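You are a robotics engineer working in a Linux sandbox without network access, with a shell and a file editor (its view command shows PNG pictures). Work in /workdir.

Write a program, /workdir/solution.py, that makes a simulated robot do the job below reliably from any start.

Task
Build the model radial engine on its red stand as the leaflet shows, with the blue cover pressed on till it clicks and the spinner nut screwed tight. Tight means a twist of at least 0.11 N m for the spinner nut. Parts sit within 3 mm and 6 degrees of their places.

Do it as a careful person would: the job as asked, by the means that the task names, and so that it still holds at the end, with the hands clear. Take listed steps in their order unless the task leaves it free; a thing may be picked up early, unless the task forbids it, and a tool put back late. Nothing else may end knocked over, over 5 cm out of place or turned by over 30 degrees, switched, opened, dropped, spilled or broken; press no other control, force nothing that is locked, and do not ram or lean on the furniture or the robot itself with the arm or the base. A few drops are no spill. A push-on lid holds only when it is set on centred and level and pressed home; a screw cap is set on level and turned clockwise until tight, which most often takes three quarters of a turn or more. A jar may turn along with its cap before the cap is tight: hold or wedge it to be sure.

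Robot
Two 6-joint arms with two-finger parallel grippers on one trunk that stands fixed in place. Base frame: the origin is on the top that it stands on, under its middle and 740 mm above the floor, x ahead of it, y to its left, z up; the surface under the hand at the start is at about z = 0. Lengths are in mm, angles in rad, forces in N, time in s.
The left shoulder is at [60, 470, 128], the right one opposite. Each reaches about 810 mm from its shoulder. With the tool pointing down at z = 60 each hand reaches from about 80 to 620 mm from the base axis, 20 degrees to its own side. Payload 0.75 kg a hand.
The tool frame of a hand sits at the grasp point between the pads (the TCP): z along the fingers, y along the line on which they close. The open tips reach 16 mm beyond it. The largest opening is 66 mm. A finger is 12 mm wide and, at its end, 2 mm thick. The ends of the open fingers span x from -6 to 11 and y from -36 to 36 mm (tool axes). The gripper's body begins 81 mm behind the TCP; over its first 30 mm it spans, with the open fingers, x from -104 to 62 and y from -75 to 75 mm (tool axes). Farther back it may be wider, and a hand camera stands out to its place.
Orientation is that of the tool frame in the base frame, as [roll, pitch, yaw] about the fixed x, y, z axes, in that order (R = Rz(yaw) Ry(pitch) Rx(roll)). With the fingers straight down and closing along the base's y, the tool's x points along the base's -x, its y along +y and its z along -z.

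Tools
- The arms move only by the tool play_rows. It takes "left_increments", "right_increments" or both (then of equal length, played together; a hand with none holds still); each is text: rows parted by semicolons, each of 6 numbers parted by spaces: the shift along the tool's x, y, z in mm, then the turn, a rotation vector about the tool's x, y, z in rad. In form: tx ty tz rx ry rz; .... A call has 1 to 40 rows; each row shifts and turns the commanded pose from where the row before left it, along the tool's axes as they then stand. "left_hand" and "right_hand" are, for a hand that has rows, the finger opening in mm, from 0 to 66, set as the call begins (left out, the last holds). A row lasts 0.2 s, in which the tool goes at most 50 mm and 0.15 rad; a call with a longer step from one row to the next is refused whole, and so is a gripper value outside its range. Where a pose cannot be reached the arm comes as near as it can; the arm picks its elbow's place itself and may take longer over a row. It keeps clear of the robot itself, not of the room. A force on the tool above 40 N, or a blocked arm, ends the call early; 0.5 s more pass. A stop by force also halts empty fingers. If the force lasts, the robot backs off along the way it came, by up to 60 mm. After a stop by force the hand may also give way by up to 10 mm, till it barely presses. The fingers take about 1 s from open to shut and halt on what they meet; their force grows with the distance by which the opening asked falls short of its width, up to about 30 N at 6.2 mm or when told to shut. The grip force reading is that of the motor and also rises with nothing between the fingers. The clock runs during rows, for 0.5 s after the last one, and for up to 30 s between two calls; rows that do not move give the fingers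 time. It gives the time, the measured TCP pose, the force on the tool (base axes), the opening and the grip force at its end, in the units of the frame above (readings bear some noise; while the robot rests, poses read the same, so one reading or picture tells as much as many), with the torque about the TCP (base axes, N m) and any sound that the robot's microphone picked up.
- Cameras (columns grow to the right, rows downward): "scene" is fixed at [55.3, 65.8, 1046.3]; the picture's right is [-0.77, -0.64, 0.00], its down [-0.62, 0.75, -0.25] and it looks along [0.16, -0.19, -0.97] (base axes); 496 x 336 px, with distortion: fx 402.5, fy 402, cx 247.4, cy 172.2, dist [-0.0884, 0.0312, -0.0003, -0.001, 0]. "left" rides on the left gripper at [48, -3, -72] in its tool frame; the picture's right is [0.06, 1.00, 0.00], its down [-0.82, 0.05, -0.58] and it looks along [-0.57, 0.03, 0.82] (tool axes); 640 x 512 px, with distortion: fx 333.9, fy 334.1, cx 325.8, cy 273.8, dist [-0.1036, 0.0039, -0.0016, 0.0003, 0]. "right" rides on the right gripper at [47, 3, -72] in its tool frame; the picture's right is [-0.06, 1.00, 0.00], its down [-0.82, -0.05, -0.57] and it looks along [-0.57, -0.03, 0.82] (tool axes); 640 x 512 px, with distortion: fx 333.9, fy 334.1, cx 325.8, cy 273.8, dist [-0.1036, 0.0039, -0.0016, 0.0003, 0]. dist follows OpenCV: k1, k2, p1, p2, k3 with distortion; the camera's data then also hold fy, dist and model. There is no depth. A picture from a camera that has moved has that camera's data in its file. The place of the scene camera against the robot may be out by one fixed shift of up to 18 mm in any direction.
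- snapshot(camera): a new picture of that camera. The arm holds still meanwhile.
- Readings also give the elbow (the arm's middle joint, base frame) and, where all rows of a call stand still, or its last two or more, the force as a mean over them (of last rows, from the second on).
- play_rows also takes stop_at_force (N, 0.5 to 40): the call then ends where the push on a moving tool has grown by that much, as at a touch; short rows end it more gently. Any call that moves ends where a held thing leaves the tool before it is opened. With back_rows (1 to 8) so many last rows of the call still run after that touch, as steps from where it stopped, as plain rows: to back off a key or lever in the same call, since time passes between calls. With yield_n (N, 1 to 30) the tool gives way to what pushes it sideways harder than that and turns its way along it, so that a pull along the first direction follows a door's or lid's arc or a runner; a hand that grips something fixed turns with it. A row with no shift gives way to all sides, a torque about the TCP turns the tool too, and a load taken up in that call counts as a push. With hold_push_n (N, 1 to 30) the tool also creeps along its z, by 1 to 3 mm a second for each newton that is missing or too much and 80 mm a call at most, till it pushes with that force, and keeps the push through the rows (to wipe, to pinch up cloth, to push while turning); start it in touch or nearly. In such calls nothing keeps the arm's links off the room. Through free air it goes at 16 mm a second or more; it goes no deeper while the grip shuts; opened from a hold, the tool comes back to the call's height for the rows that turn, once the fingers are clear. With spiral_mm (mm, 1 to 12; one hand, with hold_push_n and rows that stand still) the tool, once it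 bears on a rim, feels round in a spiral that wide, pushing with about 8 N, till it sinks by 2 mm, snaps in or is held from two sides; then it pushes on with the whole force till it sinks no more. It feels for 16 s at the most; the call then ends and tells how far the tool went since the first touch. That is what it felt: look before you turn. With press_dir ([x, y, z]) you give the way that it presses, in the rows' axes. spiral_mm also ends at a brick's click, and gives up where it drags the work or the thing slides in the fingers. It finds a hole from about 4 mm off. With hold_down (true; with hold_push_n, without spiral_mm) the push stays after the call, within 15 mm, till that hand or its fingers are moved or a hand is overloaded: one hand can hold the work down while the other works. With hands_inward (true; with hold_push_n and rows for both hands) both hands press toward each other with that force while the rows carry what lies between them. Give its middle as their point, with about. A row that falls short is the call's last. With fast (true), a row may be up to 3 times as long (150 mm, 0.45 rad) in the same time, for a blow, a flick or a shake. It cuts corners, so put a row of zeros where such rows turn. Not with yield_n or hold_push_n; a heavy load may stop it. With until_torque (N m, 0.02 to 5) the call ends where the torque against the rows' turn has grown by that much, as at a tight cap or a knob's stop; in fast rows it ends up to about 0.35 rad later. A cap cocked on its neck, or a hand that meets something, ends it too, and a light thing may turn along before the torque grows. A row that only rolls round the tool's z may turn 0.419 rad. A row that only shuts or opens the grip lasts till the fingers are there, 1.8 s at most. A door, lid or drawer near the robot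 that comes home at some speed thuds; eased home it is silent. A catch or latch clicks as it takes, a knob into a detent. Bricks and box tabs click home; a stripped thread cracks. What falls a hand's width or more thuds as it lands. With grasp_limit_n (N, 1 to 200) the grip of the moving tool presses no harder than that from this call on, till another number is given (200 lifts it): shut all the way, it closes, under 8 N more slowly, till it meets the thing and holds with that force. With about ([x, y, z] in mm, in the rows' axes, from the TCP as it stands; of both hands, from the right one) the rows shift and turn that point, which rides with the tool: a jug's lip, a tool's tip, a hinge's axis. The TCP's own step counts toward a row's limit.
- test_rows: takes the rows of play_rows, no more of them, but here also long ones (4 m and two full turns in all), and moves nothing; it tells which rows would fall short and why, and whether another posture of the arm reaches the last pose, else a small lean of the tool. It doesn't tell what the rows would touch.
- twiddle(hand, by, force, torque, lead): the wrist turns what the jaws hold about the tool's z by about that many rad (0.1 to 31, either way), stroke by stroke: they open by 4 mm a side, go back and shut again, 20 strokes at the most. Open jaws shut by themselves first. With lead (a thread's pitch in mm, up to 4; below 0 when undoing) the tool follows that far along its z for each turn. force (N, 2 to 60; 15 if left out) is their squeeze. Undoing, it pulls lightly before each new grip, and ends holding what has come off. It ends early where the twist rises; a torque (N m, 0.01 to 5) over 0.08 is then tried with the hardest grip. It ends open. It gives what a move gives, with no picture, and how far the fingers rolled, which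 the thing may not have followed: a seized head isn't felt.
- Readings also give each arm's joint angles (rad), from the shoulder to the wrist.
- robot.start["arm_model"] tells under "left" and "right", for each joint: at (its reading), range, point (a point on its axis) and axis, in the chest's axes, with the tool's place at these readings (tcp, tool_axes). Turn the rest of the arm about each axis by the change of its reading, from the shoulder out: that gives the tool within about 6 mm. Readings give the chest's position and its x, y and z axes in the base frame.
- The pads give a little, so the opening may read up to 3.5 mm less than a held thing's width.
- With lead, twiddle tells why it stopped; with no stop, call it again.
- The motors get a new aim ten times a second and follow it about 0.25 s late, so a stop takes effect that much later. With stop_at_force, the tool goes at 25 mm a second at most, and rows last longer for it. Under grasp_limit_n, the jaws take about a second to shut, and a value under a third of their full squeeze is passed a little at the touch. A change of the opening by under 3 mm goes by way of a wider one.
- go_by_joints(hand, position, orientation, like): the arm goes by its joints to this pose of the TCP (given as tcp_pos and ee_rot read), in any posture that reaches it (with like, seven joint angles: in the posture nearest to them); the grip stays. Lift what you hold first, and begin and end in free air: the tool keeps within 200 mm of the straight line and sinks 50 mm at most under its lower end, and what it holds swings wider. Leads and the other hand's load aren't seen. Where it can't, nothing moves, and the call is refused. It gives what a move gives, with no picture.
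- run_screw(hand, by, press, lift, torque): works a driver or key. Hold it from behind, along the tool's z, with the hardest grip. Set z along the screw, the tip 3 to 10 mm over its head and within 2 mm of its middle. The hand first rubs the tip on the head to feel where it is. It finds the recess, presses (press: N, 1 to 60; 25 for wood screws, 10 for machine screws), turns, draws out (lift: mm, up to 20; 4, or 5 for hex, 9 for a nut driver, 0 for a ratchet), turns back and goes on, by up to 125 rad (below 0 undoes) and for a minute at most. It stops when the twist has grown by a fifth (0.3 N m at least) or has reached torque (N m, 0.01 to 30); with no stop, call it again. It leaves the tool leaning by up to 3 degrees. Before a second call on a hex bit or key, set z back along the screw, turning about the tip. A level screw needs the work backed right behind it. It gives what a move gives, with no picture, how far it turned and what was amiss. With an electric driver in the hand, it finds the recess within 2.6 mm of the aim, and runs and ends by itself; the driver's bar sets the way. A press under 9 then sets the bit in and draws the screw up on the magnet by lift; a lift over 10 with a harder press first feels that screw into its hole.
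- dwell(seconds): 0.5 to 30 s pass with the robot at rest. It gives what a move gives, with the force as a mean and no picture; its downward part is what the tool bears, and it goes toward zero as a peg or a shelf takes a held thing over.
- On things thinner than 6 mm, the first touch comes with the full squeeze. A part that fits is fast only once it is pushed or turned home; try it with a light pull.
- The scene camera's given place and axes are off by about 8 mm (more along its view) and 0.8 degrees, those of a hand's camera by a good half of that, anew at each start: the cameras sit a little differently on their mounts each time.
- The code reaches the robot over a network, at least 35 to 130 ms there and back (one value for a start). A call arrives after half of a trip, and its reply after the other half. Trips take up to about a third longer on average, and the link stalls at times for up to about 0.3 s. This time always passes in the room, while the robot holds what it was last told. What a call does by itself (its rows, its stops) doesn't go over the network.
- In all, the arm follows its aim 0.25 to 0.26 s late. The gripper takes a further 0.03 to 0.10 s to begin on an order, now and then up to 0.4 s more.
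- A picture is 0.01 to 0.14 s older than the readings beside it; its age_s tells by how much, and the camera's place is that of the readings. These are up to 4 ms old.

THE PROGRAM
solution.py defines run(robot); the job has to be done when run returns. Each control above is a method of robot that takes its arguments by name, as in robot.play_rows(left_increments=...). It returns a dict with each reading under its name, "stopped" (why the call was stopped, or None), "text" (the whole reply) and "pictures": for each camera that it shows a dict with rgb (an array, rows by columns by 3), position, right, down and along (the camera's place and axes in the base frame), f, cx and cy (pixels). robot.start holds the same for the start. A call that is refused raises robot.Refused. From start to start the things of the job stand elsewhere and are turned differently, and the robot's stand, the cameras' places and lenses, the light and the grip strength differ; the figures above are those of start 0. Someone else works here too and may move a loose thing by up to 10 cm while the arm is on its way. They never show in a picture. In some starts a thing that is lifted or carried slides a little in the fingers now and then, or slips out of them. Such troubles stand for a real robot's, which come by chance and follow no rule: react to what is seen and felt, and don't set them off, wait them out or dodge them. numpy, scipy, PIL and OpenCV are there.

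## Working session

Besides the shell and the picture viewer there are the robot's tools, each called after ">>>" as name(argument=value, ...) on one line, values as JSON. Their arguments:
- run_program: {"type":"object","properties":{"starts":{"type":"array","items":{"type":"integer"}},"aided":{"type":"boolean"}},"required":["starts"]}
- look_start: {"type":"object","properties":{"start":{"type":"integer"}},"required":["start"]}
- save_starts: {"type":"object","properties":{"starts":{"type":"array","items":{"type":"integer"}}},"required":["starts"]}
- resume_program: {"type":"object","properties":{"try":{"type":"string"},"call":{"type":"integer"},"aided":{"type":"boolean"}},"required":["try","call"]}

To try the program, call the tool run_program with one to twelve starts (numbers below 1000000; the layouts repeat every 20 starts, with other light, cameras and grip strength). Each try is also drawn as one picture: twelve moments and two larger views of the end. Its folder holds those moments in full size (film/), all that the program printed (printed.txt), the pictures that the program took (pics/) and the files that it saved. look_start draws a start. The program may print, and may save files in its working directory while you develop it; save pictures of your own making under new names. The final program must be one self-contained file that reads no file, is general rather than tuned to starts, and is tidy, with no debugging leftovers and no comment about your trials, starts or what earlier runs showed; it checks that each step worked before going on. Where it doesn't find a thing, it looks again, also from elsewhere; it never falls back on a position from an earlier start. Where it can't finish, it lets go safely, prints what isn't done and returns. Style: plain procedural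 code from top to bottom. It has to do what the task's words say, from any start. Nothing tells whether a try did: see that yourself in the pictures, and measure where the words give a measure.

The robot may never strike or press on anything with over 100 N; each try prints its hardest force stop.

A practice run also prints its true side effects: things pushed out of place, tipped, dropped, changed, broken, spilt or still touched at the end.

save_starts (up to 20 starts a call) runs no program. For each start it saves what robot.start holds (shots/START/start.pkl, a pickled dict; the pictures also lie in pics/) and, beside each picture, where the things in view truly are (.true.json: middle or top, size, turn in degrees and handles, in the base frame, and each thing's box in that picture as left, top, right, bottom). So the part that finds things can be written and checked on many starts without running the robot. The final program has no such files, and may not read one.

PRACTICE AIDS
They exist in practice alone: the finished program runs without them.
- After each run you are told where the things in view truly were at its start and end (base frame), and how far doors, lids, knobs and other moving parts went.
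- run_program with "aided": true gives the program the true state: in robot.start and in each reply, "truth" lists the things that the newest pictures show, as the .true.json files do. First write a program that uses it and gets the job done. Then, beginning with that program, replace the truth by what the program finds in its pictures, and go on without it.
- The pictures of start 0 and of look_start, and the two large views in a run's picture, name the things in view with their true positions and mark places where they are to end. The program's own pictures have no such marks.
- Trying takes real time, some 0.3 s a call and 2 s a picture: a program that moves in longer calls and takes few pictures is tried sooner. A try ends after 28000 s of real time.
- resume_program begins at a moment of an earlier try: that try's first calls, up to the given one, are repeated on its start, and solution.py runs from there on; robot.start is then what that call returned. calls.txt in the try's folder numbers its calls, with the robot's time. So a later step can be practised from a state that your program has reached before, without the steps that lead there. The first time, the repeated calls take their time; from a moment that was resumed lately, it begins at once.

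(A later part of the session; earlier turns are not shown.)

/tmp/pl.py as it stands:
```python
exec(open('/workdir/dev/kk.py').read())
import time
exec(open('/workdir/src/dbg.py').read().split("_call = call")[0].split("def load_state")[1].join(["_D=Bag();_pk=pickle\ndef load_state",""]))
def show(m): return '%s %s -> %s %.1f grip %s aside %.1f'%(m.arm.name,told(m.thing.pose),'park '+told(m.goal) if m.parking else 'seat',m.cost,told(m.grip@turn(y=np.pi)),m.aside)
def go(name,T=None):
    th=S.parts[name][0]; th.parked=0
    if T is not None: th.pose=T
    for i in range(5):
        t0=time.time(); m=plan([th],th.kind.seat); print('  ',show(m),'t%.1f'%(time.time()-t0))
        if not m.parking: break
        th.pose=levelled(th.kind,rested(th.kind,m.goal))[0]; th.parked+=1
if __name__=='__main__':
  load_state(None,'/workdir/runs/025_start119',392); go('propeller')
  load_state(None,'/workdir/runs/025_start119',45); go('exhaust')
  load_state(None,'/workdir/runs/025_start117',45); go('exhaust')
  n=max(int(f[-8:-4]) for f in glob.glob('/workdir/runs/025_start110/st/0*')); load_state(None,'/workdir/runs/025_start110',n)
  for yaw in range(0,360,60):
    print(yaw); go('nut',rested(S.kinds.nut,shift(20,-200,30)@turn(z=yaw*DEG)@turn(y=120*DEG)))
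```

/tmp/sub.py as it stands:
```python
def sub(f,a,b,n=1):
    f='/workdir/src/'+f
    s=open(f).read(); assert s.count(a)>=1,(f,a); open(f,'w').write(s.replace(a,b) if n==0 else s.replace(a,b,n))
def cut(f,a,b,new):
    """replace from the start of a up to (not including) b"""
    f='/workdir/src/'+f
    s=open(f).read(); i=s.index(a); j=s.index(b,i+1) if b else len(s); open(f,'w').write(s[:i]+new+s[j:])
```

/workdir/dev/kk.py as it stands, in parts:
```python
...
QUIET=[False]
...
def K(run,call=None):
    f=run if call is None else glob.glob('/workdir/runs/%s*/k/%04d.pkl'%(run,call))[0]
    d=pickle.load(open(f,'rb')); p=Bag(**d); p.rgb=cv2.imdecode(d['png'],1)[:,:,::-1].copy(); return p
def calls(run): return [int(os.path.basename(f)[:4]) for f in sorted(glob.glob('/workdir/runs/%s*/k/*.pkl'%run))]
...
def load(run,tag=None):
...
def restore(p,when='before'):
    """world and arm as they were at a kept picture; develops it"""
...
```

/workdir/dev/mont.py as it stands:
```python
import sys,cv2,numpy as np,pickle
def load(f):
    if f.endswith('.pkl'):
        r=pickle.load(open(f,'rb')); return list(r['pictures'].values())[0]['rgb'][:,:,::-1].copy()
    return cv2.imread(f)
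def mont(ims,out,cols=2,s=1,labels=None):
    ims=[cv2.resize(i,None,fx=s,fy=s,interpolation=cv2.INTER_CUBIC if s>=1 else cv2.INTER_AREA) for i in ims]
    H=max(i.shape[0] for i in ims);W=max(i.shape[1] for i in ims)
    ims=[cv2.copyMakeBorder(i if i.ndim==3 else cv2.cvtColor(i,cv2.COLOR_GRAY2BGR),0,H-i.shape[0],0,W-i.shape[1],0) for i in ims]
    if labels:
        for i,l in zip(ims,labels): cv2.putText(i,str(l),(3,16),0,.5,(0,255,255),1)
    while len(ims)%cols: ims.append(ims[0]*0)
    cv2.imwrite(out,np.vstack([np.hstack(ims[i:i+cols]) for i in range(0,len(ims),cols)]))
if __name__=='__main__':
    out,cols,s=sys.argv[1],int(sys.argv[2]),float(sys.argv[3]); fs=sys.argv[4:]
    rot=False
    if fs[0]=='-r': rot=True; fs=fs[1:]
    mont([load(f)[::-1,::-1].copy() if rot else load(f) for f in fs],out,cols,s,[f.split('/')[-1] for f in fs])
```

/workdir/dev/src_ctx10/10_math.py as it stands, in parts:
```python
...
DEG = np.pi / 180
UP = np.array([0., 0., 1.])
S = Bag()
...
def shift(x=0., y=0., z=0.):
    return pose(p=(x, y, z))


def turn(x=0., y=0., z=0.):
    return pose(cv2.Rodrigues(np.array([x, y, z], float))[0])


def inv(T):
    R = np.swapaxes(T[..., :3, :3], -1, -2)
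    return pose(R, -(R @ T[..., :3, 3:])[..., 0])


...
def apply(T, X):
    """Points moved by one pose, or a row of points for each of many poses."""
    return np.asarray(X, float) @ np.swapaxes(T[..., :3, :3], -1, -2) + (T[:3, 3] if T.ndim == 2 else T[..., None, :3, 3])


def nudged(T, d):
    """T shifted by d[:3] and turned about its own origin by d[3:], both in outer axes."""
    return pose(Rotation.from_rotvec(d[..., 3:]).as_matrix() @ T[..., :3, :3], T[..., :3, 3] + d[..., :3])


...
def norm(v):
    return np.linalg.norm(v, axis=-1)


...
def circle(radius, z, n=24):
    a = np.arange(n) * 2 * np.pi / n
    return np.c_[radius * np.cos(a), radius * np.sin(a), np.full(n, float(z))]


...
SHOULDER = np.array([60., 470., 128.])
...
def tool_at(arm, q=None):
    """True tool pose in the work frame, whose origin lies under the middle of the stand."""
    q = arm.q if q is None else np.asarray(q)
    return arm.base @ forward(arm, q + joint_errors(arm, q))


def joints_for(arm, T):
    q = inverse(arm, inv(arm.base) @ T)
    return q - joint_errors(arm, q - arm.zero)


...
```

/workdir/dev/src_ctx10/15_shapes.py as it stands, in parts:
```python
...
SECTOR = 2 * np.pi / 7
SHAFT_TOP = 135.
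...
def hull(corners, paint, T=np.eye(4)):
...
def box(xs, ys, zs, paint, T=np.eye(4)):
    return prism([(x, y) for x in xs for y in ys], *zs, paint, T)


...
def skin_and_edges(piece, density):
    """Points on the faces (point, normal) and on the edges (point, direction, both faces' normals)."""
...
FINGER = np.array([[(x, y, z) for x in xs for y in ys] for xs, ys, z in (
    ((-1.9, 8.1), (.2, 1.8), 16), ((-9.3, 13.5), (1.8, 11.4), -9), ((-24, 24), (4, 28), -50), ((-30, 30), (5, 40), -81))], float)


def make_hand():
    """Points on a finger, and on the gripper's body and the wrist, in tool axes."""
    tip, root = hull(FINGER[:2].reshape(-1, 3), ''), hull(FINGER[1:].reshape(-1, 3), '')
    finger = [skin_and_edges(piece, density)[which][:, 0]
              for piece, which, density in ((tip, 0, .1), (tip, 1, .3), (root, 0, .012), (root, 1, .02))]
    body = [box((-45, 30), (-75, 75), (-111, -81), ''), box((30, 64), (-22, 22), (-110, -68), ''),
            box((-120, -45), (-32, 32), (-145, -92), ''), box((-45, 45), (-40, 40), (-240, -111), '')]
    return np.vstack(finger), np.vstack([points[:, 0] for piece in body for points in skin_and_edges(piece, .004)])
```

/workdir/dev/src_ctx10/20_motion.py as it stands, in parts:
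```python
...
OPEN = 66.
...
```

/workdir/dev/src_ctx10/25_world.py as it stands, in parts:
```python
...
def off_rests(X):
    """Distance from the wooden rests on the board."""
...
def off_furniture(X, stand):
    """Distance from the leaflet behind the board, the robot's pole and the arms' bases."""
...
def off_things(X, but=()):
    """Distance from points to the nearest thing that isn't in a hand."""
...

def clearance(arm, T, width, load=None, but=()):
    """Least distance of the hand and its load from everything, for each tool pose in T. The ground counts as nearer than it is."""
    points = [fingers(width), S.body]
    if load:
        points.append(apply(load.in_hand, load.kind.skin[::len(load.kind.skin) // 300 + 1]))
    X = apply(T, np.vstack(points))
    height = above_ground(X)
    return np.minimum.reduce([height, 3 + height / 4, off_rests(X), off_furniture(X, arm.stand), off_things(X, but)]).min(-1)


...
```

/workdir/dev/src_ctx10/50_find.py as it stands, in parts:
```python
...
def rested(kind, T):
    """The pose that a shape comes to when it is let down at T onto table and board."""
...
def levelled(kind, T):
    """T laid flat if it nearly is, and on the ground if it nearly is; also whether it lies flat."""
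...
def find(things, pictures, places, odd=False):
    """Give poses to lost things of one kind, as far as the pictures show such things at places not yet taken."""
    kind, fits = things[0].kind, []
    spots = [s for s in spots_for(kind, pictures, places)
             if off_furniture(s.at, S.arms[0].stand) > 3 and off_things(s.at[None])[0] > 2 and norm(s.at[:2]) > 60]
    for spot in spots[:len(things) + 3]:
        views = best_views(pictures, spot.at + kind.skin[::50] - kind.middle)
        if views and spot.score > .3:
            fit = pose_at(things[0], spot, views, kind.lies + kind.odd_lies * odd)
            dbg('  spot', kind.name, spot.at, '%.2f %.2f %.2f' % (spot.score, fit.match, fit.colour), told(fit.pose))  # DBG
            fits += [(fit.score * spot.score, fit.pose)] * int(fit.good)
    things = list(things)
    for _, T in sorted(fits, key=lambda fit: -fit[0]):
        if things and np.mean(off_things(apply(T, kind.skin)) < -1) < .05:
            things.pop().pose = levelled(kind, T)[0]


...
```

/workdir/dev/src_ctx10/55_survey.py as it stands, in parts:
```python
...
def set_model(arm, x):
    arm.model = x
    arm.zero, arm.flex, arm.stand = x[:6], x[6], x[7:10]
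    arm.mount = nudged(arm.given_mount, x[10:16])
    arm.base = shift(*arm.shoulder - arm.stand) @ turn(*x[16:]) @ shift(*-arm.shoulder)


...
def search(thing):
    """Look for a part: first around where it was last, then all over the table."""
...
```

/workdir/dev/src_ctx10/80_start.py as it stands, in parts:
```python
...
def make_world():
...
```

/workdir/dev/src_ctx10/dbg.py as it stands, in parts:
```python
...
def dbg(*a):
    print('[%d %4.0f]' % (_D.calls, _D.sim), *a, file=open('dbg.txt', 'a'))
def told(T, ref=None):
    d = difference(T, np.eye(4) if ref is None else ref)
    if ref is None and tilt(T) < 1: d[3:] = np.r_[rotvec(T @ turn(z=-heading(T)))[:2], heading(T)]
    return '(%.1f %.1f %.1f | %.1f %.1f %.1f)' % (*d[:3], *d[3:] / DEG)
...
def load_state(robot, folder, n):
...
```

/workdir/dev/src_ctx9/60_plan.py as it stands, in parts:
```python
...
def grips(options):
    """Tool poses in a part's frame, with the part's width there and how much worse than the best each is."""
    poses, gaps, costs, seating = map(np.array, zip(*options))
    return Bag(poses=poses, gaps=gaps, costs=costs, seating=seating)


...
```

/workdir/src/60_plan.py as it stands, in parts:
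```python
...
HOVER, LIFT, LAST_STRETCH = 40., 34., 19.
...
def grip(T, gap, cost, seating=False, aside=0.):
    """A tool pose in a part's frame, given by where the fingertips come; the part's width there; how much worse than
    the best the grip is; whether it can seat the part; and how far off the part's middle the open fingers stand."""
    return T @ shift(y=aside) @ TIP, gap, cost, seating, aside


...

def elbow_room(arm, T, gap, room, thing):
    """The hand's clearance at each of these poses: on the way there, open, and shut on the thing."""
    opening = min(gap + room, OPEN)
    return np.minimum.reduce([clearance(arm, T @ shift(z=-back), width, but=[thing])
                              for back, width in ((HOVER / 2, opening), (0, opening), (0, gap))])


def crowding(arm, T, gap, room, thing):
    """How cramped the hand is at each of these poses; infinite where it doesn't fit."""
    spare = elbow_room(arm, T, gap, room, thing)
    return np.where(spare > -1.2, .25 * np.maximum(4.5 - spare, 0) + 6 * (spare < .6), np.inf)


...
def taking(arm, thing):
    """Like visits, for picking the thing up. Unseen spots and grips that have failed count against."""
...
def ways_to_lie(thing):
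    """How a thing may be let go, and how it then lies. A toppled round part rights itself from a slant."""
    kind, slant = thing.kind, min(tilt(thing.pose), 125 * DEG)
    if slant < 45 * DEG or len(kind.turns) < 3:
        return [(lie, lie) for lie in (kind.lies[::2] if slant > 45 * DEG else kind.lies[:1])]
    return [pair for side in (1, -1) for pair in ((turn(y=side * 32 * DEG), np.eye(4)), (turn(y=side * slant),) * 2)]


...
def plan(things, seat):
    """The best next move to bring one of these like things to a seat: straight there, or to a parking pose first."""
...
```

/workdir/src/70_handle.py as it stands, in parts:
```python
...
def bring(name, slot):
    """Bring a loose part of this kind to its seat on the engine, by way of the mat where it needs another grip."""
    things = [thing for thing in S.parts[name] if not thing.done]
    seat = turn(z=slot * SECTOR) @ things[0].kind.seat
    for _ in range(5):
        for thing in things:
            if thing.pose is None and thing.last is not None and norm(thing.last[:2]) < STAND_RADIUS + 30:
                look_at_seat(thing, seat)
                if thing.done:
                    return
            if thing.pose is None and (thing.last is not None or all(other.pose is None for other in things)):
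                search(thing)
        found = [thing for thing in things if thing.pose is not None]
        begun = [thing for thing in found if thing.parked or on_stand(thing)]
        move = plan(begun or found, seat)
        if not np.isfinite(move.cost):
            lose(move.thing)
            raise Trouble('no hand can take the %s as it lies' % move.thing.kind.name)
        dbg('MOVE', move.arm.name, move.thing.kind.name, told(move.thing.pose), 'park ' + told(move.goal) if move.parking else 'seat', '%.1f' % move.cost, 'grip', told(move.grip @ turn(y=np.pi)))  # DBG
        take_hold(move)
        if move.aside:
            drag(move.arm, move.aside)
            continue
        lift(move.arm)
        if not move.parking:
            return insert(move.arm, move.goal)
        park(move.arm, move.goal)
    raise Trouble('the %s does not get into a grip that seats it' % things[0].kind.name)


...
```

View /workdir/v/a.png

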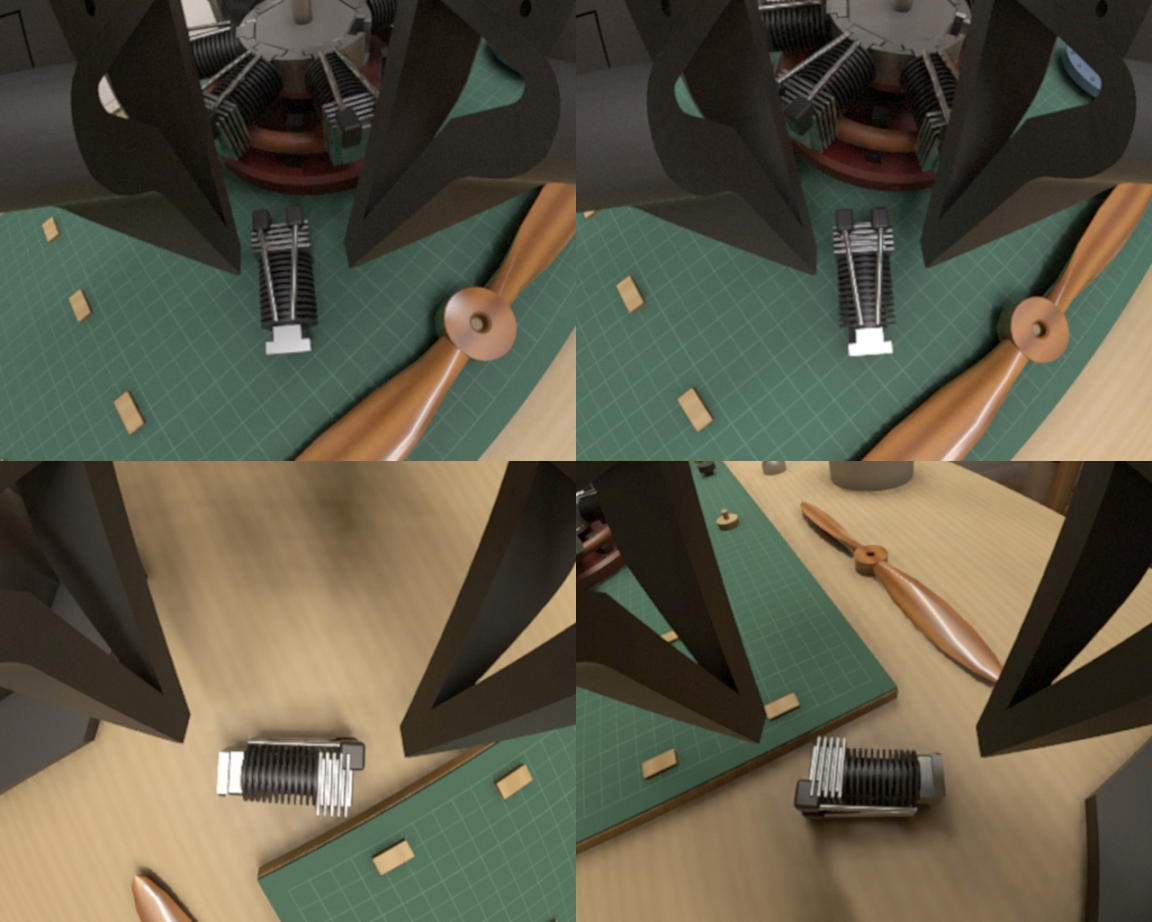

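```bash
cd /workdir; grep -h "reply" runs/03[01]_*/dbg.txt | grep -v "snap\|left the tool" | cut -c1-330 | head -12; cat > /tmp/g.py <<'E'
from kk import *
r='031_start156'
p=K(r,438); arm=restore(p)
log,aims=pickle.load(open('/workdir/runs/%s/log.pkl'%r,'rb'))
for l in log:
    if 429<=l[0]<=458 and l[2]=='right':
        T=tool_at(arm,l[5]); print(l[0],apply(inv(T),[[0,0,135],[0,0,106]]).round().ravel(),'clear %.1f'%clearance(arm,T,l[7],but=[t for t in S.parts['cylinder'] if not t.done]),((l[5]-aims[l[0]][1])*1e3).round()[3:])
E
./py /tmp/g.py
```

```text
[528  891]    reply play_rows None {'heard': 'pop'}
[559  913]    reply play_rows None {'heard': 'thud'}
[274  452]    reply play_rows None {'left hand out of reach, approached as far as the arm can': "row 3 (row 3: the arm would meet the robot's body; short by 4.0 mm and 0.0 rad)"}
[275  453]    reply play_rows None {'left hand out of reach, approached as far as the arm can': "row 1 (row 1: the arm would meet the robot's body; short by 16.0 mm and 0.0 rad)"}
[620 1001]    reply play_rows None {'heard': 'thud'}
429 [-107.   -5.  -96. -110.  -10.  -68.] clear 2.4 [ 1. -2. -1.]
430 [-108.   -4.  -96. -111.   -9.  -68.] clear 3.7 [-3. -1.  2.]
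431 [-114.   -4. -112. -117.  -10.  -84.] clear -1.3 [3. 7. 1.]
432 [-115.   -4. -113. -117.  -10.  -85.] clear -1.2 [1. 4. 0.]
433 [-115.   -4. -113. -117.  -10.  -85.] clear -1.1 [  3. -10.  -6.]
434 [-116.   -4. -116. -119.   -9.  -87.] clear 0.1 [-12.   5.   8.]
435 [-114.   -4.  -74. -117.   -9.  -45.] clear 13.9 [-1. -9.  3.]
436 [-89. -23. -88. -96. -23. -60.] clear 4.8 [-5. -2. -1.]
437 [-89. -23. -88. -96. -23. -60.] clear 4.9 [-5.  0. -1.]
439 [ -85.  -26. -105.  -93.  -27.  -77.] clear 0.0 [-18.   1. -18.]
440 [ -86.  -26. -104.  -94.  -26.  -76.] clear -0.4 [-18.  -0. -34.]
441 [ -86.  -26. -104.  -94.  -26.  -77.] clear -0.7 [-16.  -1. -33.]
442 [ -88.  -27. -126.  -96.  -27.  -98.] clear 1.7 [ -4.   3. -40.]
443 [ -88.  -27. -126.  -96.  -27.  -98.] clear 1.9 [-15.   2. -43.]
444 [ -88.  -27. -126.  -96.  -27.  -98.] clear 1.9 [-20.  -2. -41.]
445 [ -88.  -27. -126.  -96.  -27.  -98.] clear 1.9 [-21.  -6. -44.]
446 [-87. -25. -86. -94. -25. -58.] clear 5.7 [-1. -6.  1.]
447 [-140.    1.  -45. -136.   -4.  -17.] clear 12.7 [ 5. -2. -2.]
448 [-140.    1.  -45. -136.   -4.  -16.] clear 12.7 [ 5. -2. -2.]
450 [-140.   -2.  -71. -136.   -7.  -42.] clear 7.1 [-8.  5. 11.]
451 [-138.   -5.  -64. -133.  -10.  -35.] clear 8.8 [6. 0. 3.]
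452 [-136.   -2.  -87. -132.   -7.  -59.] clear -0.1 [ 1.  6. -6.]
453 [-138.   -4.  -87. -135.   -9.  -59.] clear 2.6 [-0.  7.  3.]
454 [-137.   -4.  -84. -133.   -8.  -55.] clear 4.1 [ 4.  0. -1.]
455 [-138.   -6.  -88. -134.  -10.  -60.] clear 1.0 [ 1. -2. -1.]
456 [-138.   -5.  -89. -134.  -10.  -61.] clear 1.0 [-0. -4. -0.]
457 [-136.   -4.  -76. -133.   -9.  -48.] clear 6.8 [ 3. -3.  3.]
458 [-133.  -10.  -57. -130.  -15.  -28.] clear 11.6 [  2. -12.   9.]
```

```bash
cd /workdir; python3 - <<'E'
exec(open('/tmp/sub.py').read())
cut('15_shapes.py','def make_hand():',None,'''BODY = np.array([((-45, 30), (-75, 75), (-111, -81)), ((30, 64), (-22, 22), (-110, -68)),
                 ((-120, -45), (-32, 32), (-145, -92)), ((-45, 45), (-40, 40), (-240, -111))], float)


def make_hand():
    """Points on a finger, and on the gripper's body and the wrist, in tool axes."""
    tip, root = hull(FINGER[:2].reshape(-1, 3), ''), hull(FINGER[1:].reshape(-1, 3), '')
    finger = [skin_and_edges(piece, density)[which][:, 0]
              for piece, which, density in ((tip, 0, .1), (tip, 1, .3), (root, 0, .012), (root, 1, .02))]
    return np.vstack(finger), np.vstack([points[:, 0] for spans in BODY for points in skin_and_edges(box(*spans, ''), .004)])
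''')
sub('15_shapes.py','''(-30, 30), (5, 40), -81))], float)


BODY''','''(-30, 30), (5, 40), -81))], float)
BODY''')
sub('25_world.py','''def clearance(arm, T, width, load=None, but=()):''','''def off_shaft(T):
    """Distance of the gripper's body from the engine's shaft, which is thin enough to slip between its points."""
    X = apply(inv(T) @ S.engine.pose, np.outer(np.arange(SHAFT_TOP - 3, 70, -8), UP))
    d = np.abs(X[..., None, :] - BODY.mean(2)) - np.diff(BODY)[..., 0] / 2
    return (norm(np.maximum(d, 0)) + np.minimum(d.max(-1), 0)).min((-1, -2)) - 3.5


def clearance(arm, T, width, load=None, but=()):''')
sub('25_world.py','''    return np.minimum.reduce([height, 3 + height / 4, off_rests(X), off_furniture(X, arm.stand), off_things(X, but)]).min(-1)''',
'''    room = np.minimum.reduce([height, 3 + height / 4, off_rests(X), off_furniture(X, arm.stand), off_things(X, but)])
    return np.minimum(room.min(-1), off_shaft(T))''')
E
cat > /tmp/g.py <<'E'
__name__='x'
exec(open('/tmp/pl.py').read())
load_state(None,'/workdir/runs/030_start140',45) if os.path.exists('/workdir/runs/030_start140/st/0045.pkl') else load_state(None,'/workdir/runs/030_start140',min(int(f[-8:-4]) for f in glob.glob('/workdir/runs/030_start140/st/0*')))
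k=S.kinds.exhaust
print('ring', off_shaft(k.seat@k.grips.poses).round())
k=S.kinds.cylinder
print('cyl', off_shaft(k.seat@k.grips.poses[k.grips.seating]).round())
k=S.kinds.ignition
print('ign', off_shaft(k.seat@k.grips.poses[k.grips.seating]).round())
load_state(None,'/workdir/runs/031_start158',268)
p=K('031_start158',297)
for t,d in zip(S.things,p.after): vars(t).update(d)
th=[t for t in S.parts['cylinder'] if not t.done][0]; print(told(th.pose),th.parked)
seat=turn(z=4*SECTOR)@th.kind.seat
print(show(plan([th],seat)))
th.pose=levelled(th.kind,th.pose)[0]
print(show(plan([th],seat)))
for a in S.arms:
    c=taking(a,th)[0]; print(a.name,[(told(th.kind.grips.poses[i]@turn(y=np.pi)),round(c[i],1)) for i in np.nonzero(np.isfinite(c))[0]])
E
./py /tmp/g.py
```

```text
ring [ 8.  5.  8.  8.  5.  8. 23. 21. 23. 23. 21. 23. 41. 40. 41. 41. 40. 41. 10.  7. 10. 10.  7. 10.  9.  6.  9.  9.  6.  9.]
cyl [ 5.  6.  1.  1.  6. 13. 21. 31. 43.  2.  3. -0. -3.  2.  9. 18. 29. 41.  1.  2. -0. -5.  1.  8. 17. 28. 40.  2.  3. -0. -3.  2.  9. 18. 29. 41.  5.  6.  1.  1.  6. 13. 21. 31. 43.]
ign [53. 47. 42. 39. 35. 30. 30. 34. 40.]
(-139.4 179.8 21.4 | -56.4 90.9 -92.3) 1
left (-139.4 179.8 21.4 | -56.4 90.9 -92.3) -> park (-140.0 180.0 23.2 | -52.4 90.7 -90.7) 7.6 grip (0.0 -16.0 -3.1 | 69.3 69.3 -69.3) aside 0.0
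left (-139.4 179.8 23.2 | -52.5 90.6 -90.6) -> park (-140.0 180.0 23.0 | 0.0 0.0 0.0) 4.1 grip (0.0 -12.7 10.3 | 40.0 -0.0 -90.0) aside 0.0
left [('(0.0 -12.7 10.3 | 40.0 -0.0 -90.0)', np.float64(1.0)), ('(0.0 -14.2 7.9 | 50.0 -0.0 -90.0)', np.float64(0.6)), ('(0.0 -15.4 5.3 | 46.7 46.7 -80.9)', np.float64(0.3)), ('(0.0 -14.0 8.4 | 54.3 -54.3 77.6)', np.float64(1.4)), ('(0.0 -16.1 2.6 | 54.3 54.3 -77.6)', np.float64(0.2)), ('(0.0 -15.2 5.8 | 61.9 -61.9 73.7)', np.float64(1.8)), ('(0.0 -16.3 -0.3 | 61.9 61.9 -73.7)', np.float64(0.0)), ('(0.0 -16.0 3.1 | 69.3 -69.3 69.3)', np.float64(2.0)), ('(0.0 -16.0 -3.1 | 69.3 69.3 -69.3)', np.float64(0.0)), ('(0.0 -16.3 0.3 | 76.6 -76.6 64.3)', np.float64(1.8)), ('(0.0 -15.2 -5.8 | 76.6 76.6 -64.3)', np.float64(0.0)), ('(0.0 -16.1 -2.6 | 83.7 -83.7 58.6)', np.float64(1.4)), ('(0.0 -14.0 -8.4 | 83.7 83.7 -58.6)', np.float64(0.2)), ('(0.0 -15.4 -5.3 | 90.7 -90.7 52.4)', np.float64(1.1)), ('(0.0 -12.3 -10.7 | 90.7 90.7 -52.4)', np.float64(0.5)), ('(0.0 -14.2 -7.9 | 97.5 -97.5 45.5)', np.float64(1.1)), ('(0.0 -10.3 -12.7 | 97.5 97.5 -45.5)', np.float64(0.8)), ('(0.0 -12.7 -10.3 | 104.1 -104.1 37.9)', np.float64(1.4))]
right []
```

```bash
cd /workdir; python3 - <<'E'
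exec(open('/tmp/sub.py').read())
sub('60_plan.py','''        return [(lie, lie) for lie in (kind.lies[::2] if slant > 45 * DEG else kind.lies[:1])]''',
'''        return [(lie, lie) for lie in (kind.lies[::2] + kind.odd_lies[:int(slant > 120 * DEG)] if slant > 45 * DEG else kind.lies[:1])]''')
sub('70_handle.py','''        begun = [thing''','''        for thing in found:
            thing.pose = levelled(thing.kind, thing.pose)[0]
        begun = [thing''')
sub('50_find.py','''             if off_furniture(s.at, S.arms[0].stand) > 3 and off_things(s.at[None])[0] > 2 and norm(s.at[:2]) > 60]''',
'''             if off_furniture(s.at, S.arms[0].stand) > 3 and off_things(s.at + core).max() > 2 and norm(s.at[:2]) > 60]''')
sub('50_find.py','''    kind, fits = things[0].kind, []
''','''    kind, fits = things[0].kind, []
    core = circle(56.5 * (kind is S.kinds.exhaust), 0, 4)
''')
E
cat > /tmp/g.py <<'E'
__name__='x'
exec(open('/tmp/pl.py').read())
import re
def last_state(r): return max(int(f[-8:-4]) for f in glob.glob('/workdir/runs/%s/st/0*'%r))
load_state(None,'/workdir/runs/031_start152',last_state('031_start152'))
th=[t for t in S.parts['cylinder'] if not t.done][0]
th.pose=nudged(np.eye(4),np.r_[104.6,102.7,22.5,np.array([28.3,-165.5,5])*DEG]); th.parked=0
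seat=turn(z=4*SECTOR)@th.kind.seat
for i in range(5):
    m=plan([th],seat); print(show(m))
    if not m.parking: break
    th.pose=levelled(th.kind,rested(th.kind,m.goal))[0]; th.parked+=1
QUIET[0]=True
for r in sorted(glob.glob('/workdir/runs/03[01]_*')):
    L=open(r+'/dbg.txt').read().splitlines(); out=[]
    for i,l in enumerate(L):
        m=re.match(r'\[(\d+) .*STATE (cylinder|exhaust) (\d)',l)
        if m and 'MOVE' in L[i+1]:
            load_state(None,r,int(m[1])); things=[t for t in S.parts[m[2]] if not t.done and t.pose is not None]
            mv=plan(things,turn(z=int(m[3])*SECTOR)@things[0].kind.seat)
            old=float(re.search(r' ([\d.]+) grip',L[i+1])[1])
            if mv.cost>old+.5: out.append('slot %s: %.1f->%.1f%s'%(m[3],old,mv.cost,'p'*mv.parking))
    print(r[-3:],*out,flush=True)
E
timeout 570 ./py /tmp/g.py
```

```text
left (104.6 102.7 22.5 | 28.3 -165.5 5.0) -> park (-140.0 120.0 27.0 | 127.3 -127.3 -0.0) 12.8 grip (-0.7 -0.0 -8.8 | 176.1 0.0 37.4) aside 0.0
left (-140.0 120.0 27.0 | 127.3 -127.3 0.0) -> park (-110.0 150.0 23.2 | -52.4 -90.7 90.7) 9.4 grip (0.0 -12.7 -10.3 | 104.1 -104.1 37.9) aside 0.0
right (-110.0 150.0 23.2 | -52.4 -90.7 90.7) -> park (-140.0 -60.0 23.0 | 0.0 0.0 -150.0) 4.2 grip (0.0 -10.3 12.7 | 50.0 -0.0 90.0) aside 0.0
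right (-140.0 -60.0 23.0 | 0.0 0.0 -150.0) -> seat 0.1 grip (-3.4 0.0 10.5 | 0.0 8.0 0.0) aside 0.0
140
141 slot 6: 0.9->1.9
142 slot 0: 0.5->1.1 slot 6: 0.6->1.2 slot 4: 1.4->1.9p
143 slot 0: 0.8->1.4
144
145 slot 0: 0.5->1.1
146 slot 0: 0.5->1.1 slot 6: 0.9->1.9
147 slot 0: 0.5->1.0 slot 6: 1.0->2.2
148
149 slot 0: 0.5->1.1 slot 6: 1.3->2.3p
150 slot 6: 1.3->2.5
151 slot 0: 0.5->1.1 slot 6: 0.9->1.9
152 slot 0: 0.7->1.3
153 slot 0: 0.5->1.1
154
155
156 slot 0: 0.5->1.0
```

```bash
cd /workdir; grep -l "'pop'" runs/03[01]_*/dbg.txt; f=$(grep -l "'pop'" runs/03[01]_*/dbg.txt | head -1); grep -B16 -A22 "'pop'" $f | sed -e 's/grid.*//' | cut -c1-170
```

```text
runs/031_start154/dbg.txt
[493  825]    ON wooden propeller (0.1 0.4 0.3 | 0.7 -0.2 -0.2) 0.62 0.74 [0.54 0.37] T:-1 -0 -0 z113 y90 t0 E0 0 0
[493  825] STATE spacer 0 cpu 91
[493  825] MOVE right hub spacer (-150.2 -128.1 18.0 | -0.0 -0.0 -1.6) seat 0.9 grip (3.1 0.0 17.4 | 0.0 -0.0 0.0)
[496  836]    place hub spacer (-150.3 -128.1 17.8 | -0.4 0.2 149.2) moved (-0.0 -0.0 -0.3 | -0.4 0.2 0.8) 0.65 0.75 T:+0 +0 +0 z22 y-90 t0 E0 0 0
[498  839]    at grip [-0.06  0.86  0.33]
[499  841]    shut 21.5 31.7
[503  846]    in hand  (0.0 -0.1 -0.5 | 0.4 0.3 -0.0) 0.69 0.91 [0.66 0.66 0.67] w 21.5 T:+1 -0 +0 z59 y-91 t1 E0 0 0
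[504  848] INJECTED DROP hub spacer 6 15 (-80.9 -50.8 111.0 | 1.3 -0.9 155.8)
[506  851] TROUBLE the hub spacer slipped out of the fingers 
[509  854]    engine (0.3 0.2 0.0 | -0.0 0.1 -0.2) 0.59 707 
[509  854]    ON hub spacer (0.3 -0.5 -4.1 | -3.1 -1.1 0.1) 0.31 0.08 [0.09 0.08] T:-62 -42 -96 z23 y-79 t54 E0 0 0
[518  867]   spot hub spacer [-60.09 -43.99  22.3 ] 0.55 0.47 0.84 (-65.9 -47.1 25.3 | -37.8 84.7 37.6)
[518  867] MOVE right hub spacer (-65.9 -47.1 22.4 | -37.6 84.2 37.6) park (-140.0 -30.0 22.4 | -46.7 -80.9 -46.7) 8.6 grip (10.2 0.0 -3.0 | 0.0 110.0 0.0)
[522  881]    place hub spacer (-64.0 -48.7 21.8 | -87.2 -49.3 -121.5) moved (1.8 -1.6 -0.6 | 9.2 -8.9 -4.2) 0.59 0.86 T:+0 +4 +0 z23 y-79 t54 E0 0 0
[525  885]    at grip [ 0.79 -0.49 -0.07]
[526  887]    shut 21.8 32.1
[528  891]    reply play_rows None {'heard': 'pop'}
[530  892]    in hand SLID (1.9 -0.2 4.6 | -0.0 -0.6 0.1) 0.23 0.98 [0.13 0.23 0.29] w 21.8 T:-1 -1 +3 z45 y-85 t50 E2 1 0
[534  906]    in hand SLID (3.7 0.0 1.9 | -0.1 -0.3 0.1) 0.28 0.96 [0.11 0.28 0.35] w 21.8 T:+1 -2 -1 z56 y-17 t37 E0 0 0
[541  916]    place hub spacer (-142.0 -25.6 22.5 | -45.9 -81.6 -45.3) moved (-2.5 3.7 0.1 | -0.1 -0.3 1.5) 0.25 0.67 T:+1 +0 -8 z15 y-25 t0 E0 0 0
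[547  922]   spot hub spacer [-144.09  -24.99   22.3 ] 0.62 0.70 0.71 (-143.3 -22.1 10.8 | 0.8 -0.5 7.7)
[547  922] MOVE right hub spacer (-143.4 -22.2 11.0 | 0.0 -0.0 7.7) seat 1.7 grip (3.1 0.0 17.4 | 0.0 -0.0 0.0)
[551  936]    place hub spacer (-143.5 -22.2 10.7 | -0.1 -0.2 -126.7) moved (-0.1 -0.0 -0.3 | -0.1 -0.2 0.6) 0.65 0.92 T:+1 +0 +0 z15 y-25 t0 E0 0 0
[555  941]    at grip [-0.49 -0.56  0.51]
[556  943]    shut 21.5 32.1
[560  947]    in hand  (0.4 -0.0 -1.1 | -0.9 -0.1 0.0) 0.55 0.93 [0.53 0.53 0.54] w 21.5 T:+0 -0 -0 z51 y-25 t0 E0 0 0
[563  953]    in hand  (0.6 -0.1 -1.6 | -0.4 0.3 0.0) 0.67 0.87 [0.63 0.64 0.64] w 21.5 T:-0 +0 -0 z150 y-92 t1 E0 0 0
[563  953]    engine (0.7 -0.1 0.5 | -0.1 -0.1 -0.1) 0.58 614 
[565  955]    lined up 1 [ 0.25 -0.03]
[565  955]    over gate [ 0.17 -0.19 18.34]
[566  957]    by arm [ 0.45  0.09 11.77]
[568  958]    in hand  (0.6 -0.0 -1.5 | -0.7 0.4 0.1) 0.64 0.84 [0.59 0.6  0.61] w 21.5 T:-1 -0 -1 z134 y-92 t1 E0 0 0
[568  958]    engine (0.7 -0.1 0.5 | -0.1 -0.1 -0.1) 0.55 591 
[568  958]    gate 16.2 [ 0.17 -0.02 11.57]
[569  961]    down [-0.05 -0.44  0.06]
[574  967]    engine (0.7 -0.1 0.7 | -0.1 -0.1 -0.1) 0.59 720 
[574  967]    ON hub spacer (-0.3 0.4 0.3 | -1.7 1.0 -0.2) 0.65 0.77 [0.57 0.47] T:-0 +1 -1 z123 y-92 t0 E0 0 0
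[577  972]    engine (0.0 0.1 1.2 | 0.1 0.0 -0.2) 0.59 971 
[580  979]    reply play_rows None {'heard': 'snap'}
```

```bash
cd /workdir; python3 - <<'E'
exec(open('/tmp/sub.py').read())
cut('60_plan.py','def elbow_room','def crowding','''def elbow_room(arm, T, gap, room, thing):
    """The hand's clearance at each of these poses: on the way there, open, shut on the thing, and lifting it."""
    opening = min(gap + room, OPEN)
    stages = (T @ shift(z=-HOVER / 2), opening), (T, opening), (T, gap), (shift(z=LIFT * .7) @ T, gap)
    return np.minimum.reduce([clearance(arm, U, width, but=[thing]) for U, width in stages])


''')
sub('10_math.py','import re\n','''"""Build the model radial engine on its red stand, in the leaflet's order.

The arms' readings are some millimetres and degrees out, so each arm is first calibrated on the grid of the cutting mat.
The parts are found by fitting their shapes to the hand cameras' pictures. Each is taken, measured in the fingers, lined up
over its seat and let down, and a picture checks that it sits. Last, the nut is screwed tight and the propeller is lined up.
Lengths are in mm. The work frame has the base frame's axes and its origin on the table under the middle of the stand.
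"""
import re
''')
E
./build.sh; cat > /tmp/g.py <<'E'
__name__='x'
exec(open('/tmp/pl.py').read())
import re
QUIET[0]=True
for r in ['/workdir/runs/030_start146','/workdir/runs/030_start144']:
    L=open(r+'/dbg.txt').read().splitlines(); out=[]
    for i,l in enumerate(L):
        m=re.match(r'\[(\d+) .*STATE (\w+) (\d)',l)
        if m and 'MOVE' in L[i+1]:
            load_state(None,r,int(m[1])); things=[t for t in S.parts[m[2]] if not t.done and t.pose is not None]
            mv=plan(things,turn(z=int(m[3])*SECTOR)@things[0].kind.seat)
            old=float(re.search(r' ([\d.]+) grip',L[i+1])[1])
            out.append('%s%s: %.1f->%.1f%s'%(m[2][:3],m[3],old,mv.cost,'p'*mv.parking)+(told(mv.grip@turn(y=np.pi)) if mv.cost>old+.3 else ''))
    print(r[-3:],*out,flush=True)
E
./py /tmp/g.py
```

```text
2258 ../solution.py
146 exh0: 0.7->0.7 cyl0: 0.5->1.1(-4.9 0.0 11.0 | 0.0 -0.0 0.0) cyl1: 0.1->0.1 cyl6: 0.9->1.9(-6.5 -3.9 10.6 | 19.8 -8.4 -2.8) cyl2: 0.1->0.1 cyl5: 0.5->0.6 cyl3: 0.9->0.9 cyl4: 1.2->1.2 cov0: 1.6->1.6 ign0: 1.5->1.5 hou0: 1.3->1.3 pro0: 0.2->0.2 spa0: 0.6->0.6 nut0: 0.4->0.4
144 exh0: 0.2->0.2 cyl0: 0.1->0.1 cyl1: 0.1->0.1 cyl6: 1.6->1.6p cyl2: 0.9->0.9 cyl5: 1.6->1.6p cyl3: 0.6->0.6 cyl4: 1.8->2.1p(-14.0 0.0 9.7 | -0.0 -16.0 180.0) cov0: 1.2->1.2 ign0: 1.2->1.2 hou0: 1.3->1.3 pro0: 2.0->2.0 spa0: 0.9->0.9 nut0: 0.0->0.0
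```

```bash
cd /workdir; cat > /tmp/g.py <<'E'
from kk import *
import re
rows=[]
for r in sorted(glob.glob('/workdir/runs/0[23][901]_*')):
    if '/02' in r and '/029' not in r: continue
    L=open(r+'/dbg.txt').read().splitlines(); log,aims=pickle.load(open(r+'/log.pkl','rb')); name=os.path.basename(r); cs=calls(name)
    for i,l in enumerate(L):
        if 'MOVE' in l: mv=l
        m=re.match(r'\[(\d+) .* (down|STUCK) \[(.*)\]',l)
        if m and 'cylinder' in mv:
            c=int(m[1]); 
            d=Bag(**pickle.load(open(r+'/k/%04d.pkl'%max(k for k in cs if k<=c),'rb')))
            side=1 if d.arm=='left' else -1
            if not hasattr(S,'kinds'): make_world()
            arm=Bag(name=d.arm,side=side,shoulder=SHOULDER*[1,side,1],drift=np.zeros(6),given_mount=d.given); set_model(arm,d.model); arm.drift=joints_for(arm,d.camera@inv(arm.mount))-d.q
            S.engine.pose=d.after[0]['pose']
            q=[x[5] for x in log if x[0]==c and x[2]==d.arm][0]
            T=tool_at(arm,q); X=apply(inv(T)@S.engine.pose,[0,0,135.])
            rows.append((off_shaft(T),name[-3:],c,m[2],float(m[3].split()[2]),X.round()))
rows.sort(key=lambda r:r[0])
for r in rows[:22]: print('%.1f'%r[0],*r[1:])
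print([ (round(r[0]),r[4]) for r in rows[22:] if r[3]=='STUCK'], len(rows))
E
./py /tmp/g.py
```

```text
-5.4 156 477 down 1.1 [ 31.  20. -73.]
-5.1 151 168 down 1.41 [ 37.  11. -72.]
-4.7 146 162 down 0.83 [ 37.  14. -72.]
-4.5 127 160 down 1.27 [ 36.  12. -72.]
-4.0 129 157 down 1.29 [ 37.  13. -71.]
-3.8 132 238 down 1.36 [ 37.  13. -71.]
-3.6 134 161 down 1.51 [ 37. -12. -71.]
-3.5 139 177 down 1.58 [ 37.  13. -71.]
-3.5 131 170 down 1.1 [ 37.  11. -71.]
-3.4 158 175 down 1.2 [ 37.  12. -71.]
-3.4 132 177 down 0.92 [ 35.  13. -71.]
-3.4 149 159 down 1.41 [ 36.  15. -71.]
-3.3 147 161 down 1.23 [ 38.  13. -71.]
-3.1 142 299 down 1.12 [ 36.  12. -71.]
-2.9 144 461 down 2.23 [ 38.  15. -70.]
-2.9 145 169 down 1.07 [ 37.  15. -70.]
-2.6 134 100 down 1.4 [ 38. -14. -70.]
-2.3 130 161 down 1.47 [ 37.  13. -70.]
-2.2 141 160 down 1.33 [ 37.  11. -70.]
-2.2 141 278 down 1.94 [ 36.  14. -70.]
-2.1 154 107 down -0.04 [ 38. -14. -70.]
-2.0 126 153 down 1.08 [ 37.  13. -69.]
[(4, 4.34), (5, 4.47), (6, 4.77), (6, 4.61), (6, 4.51), (6, 4.75), (6, 4.05), (6, 5.18), (8, 3.33), (10, 4.21), (14, 7.11), (23, 3.62), (25, 4.06), (27, 3.35)] 230
```

```bash
cd /workdir; python3 - <<'E'
exec(open('/tmp/sub.py').read())
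sub('15_shapes.py','((30, 64), (-22, 22), (-110, -68))','((30, 64), (-22, 22), (-110, -76))')
E
./build.sh
```

```text
2258 ../solution.py
```

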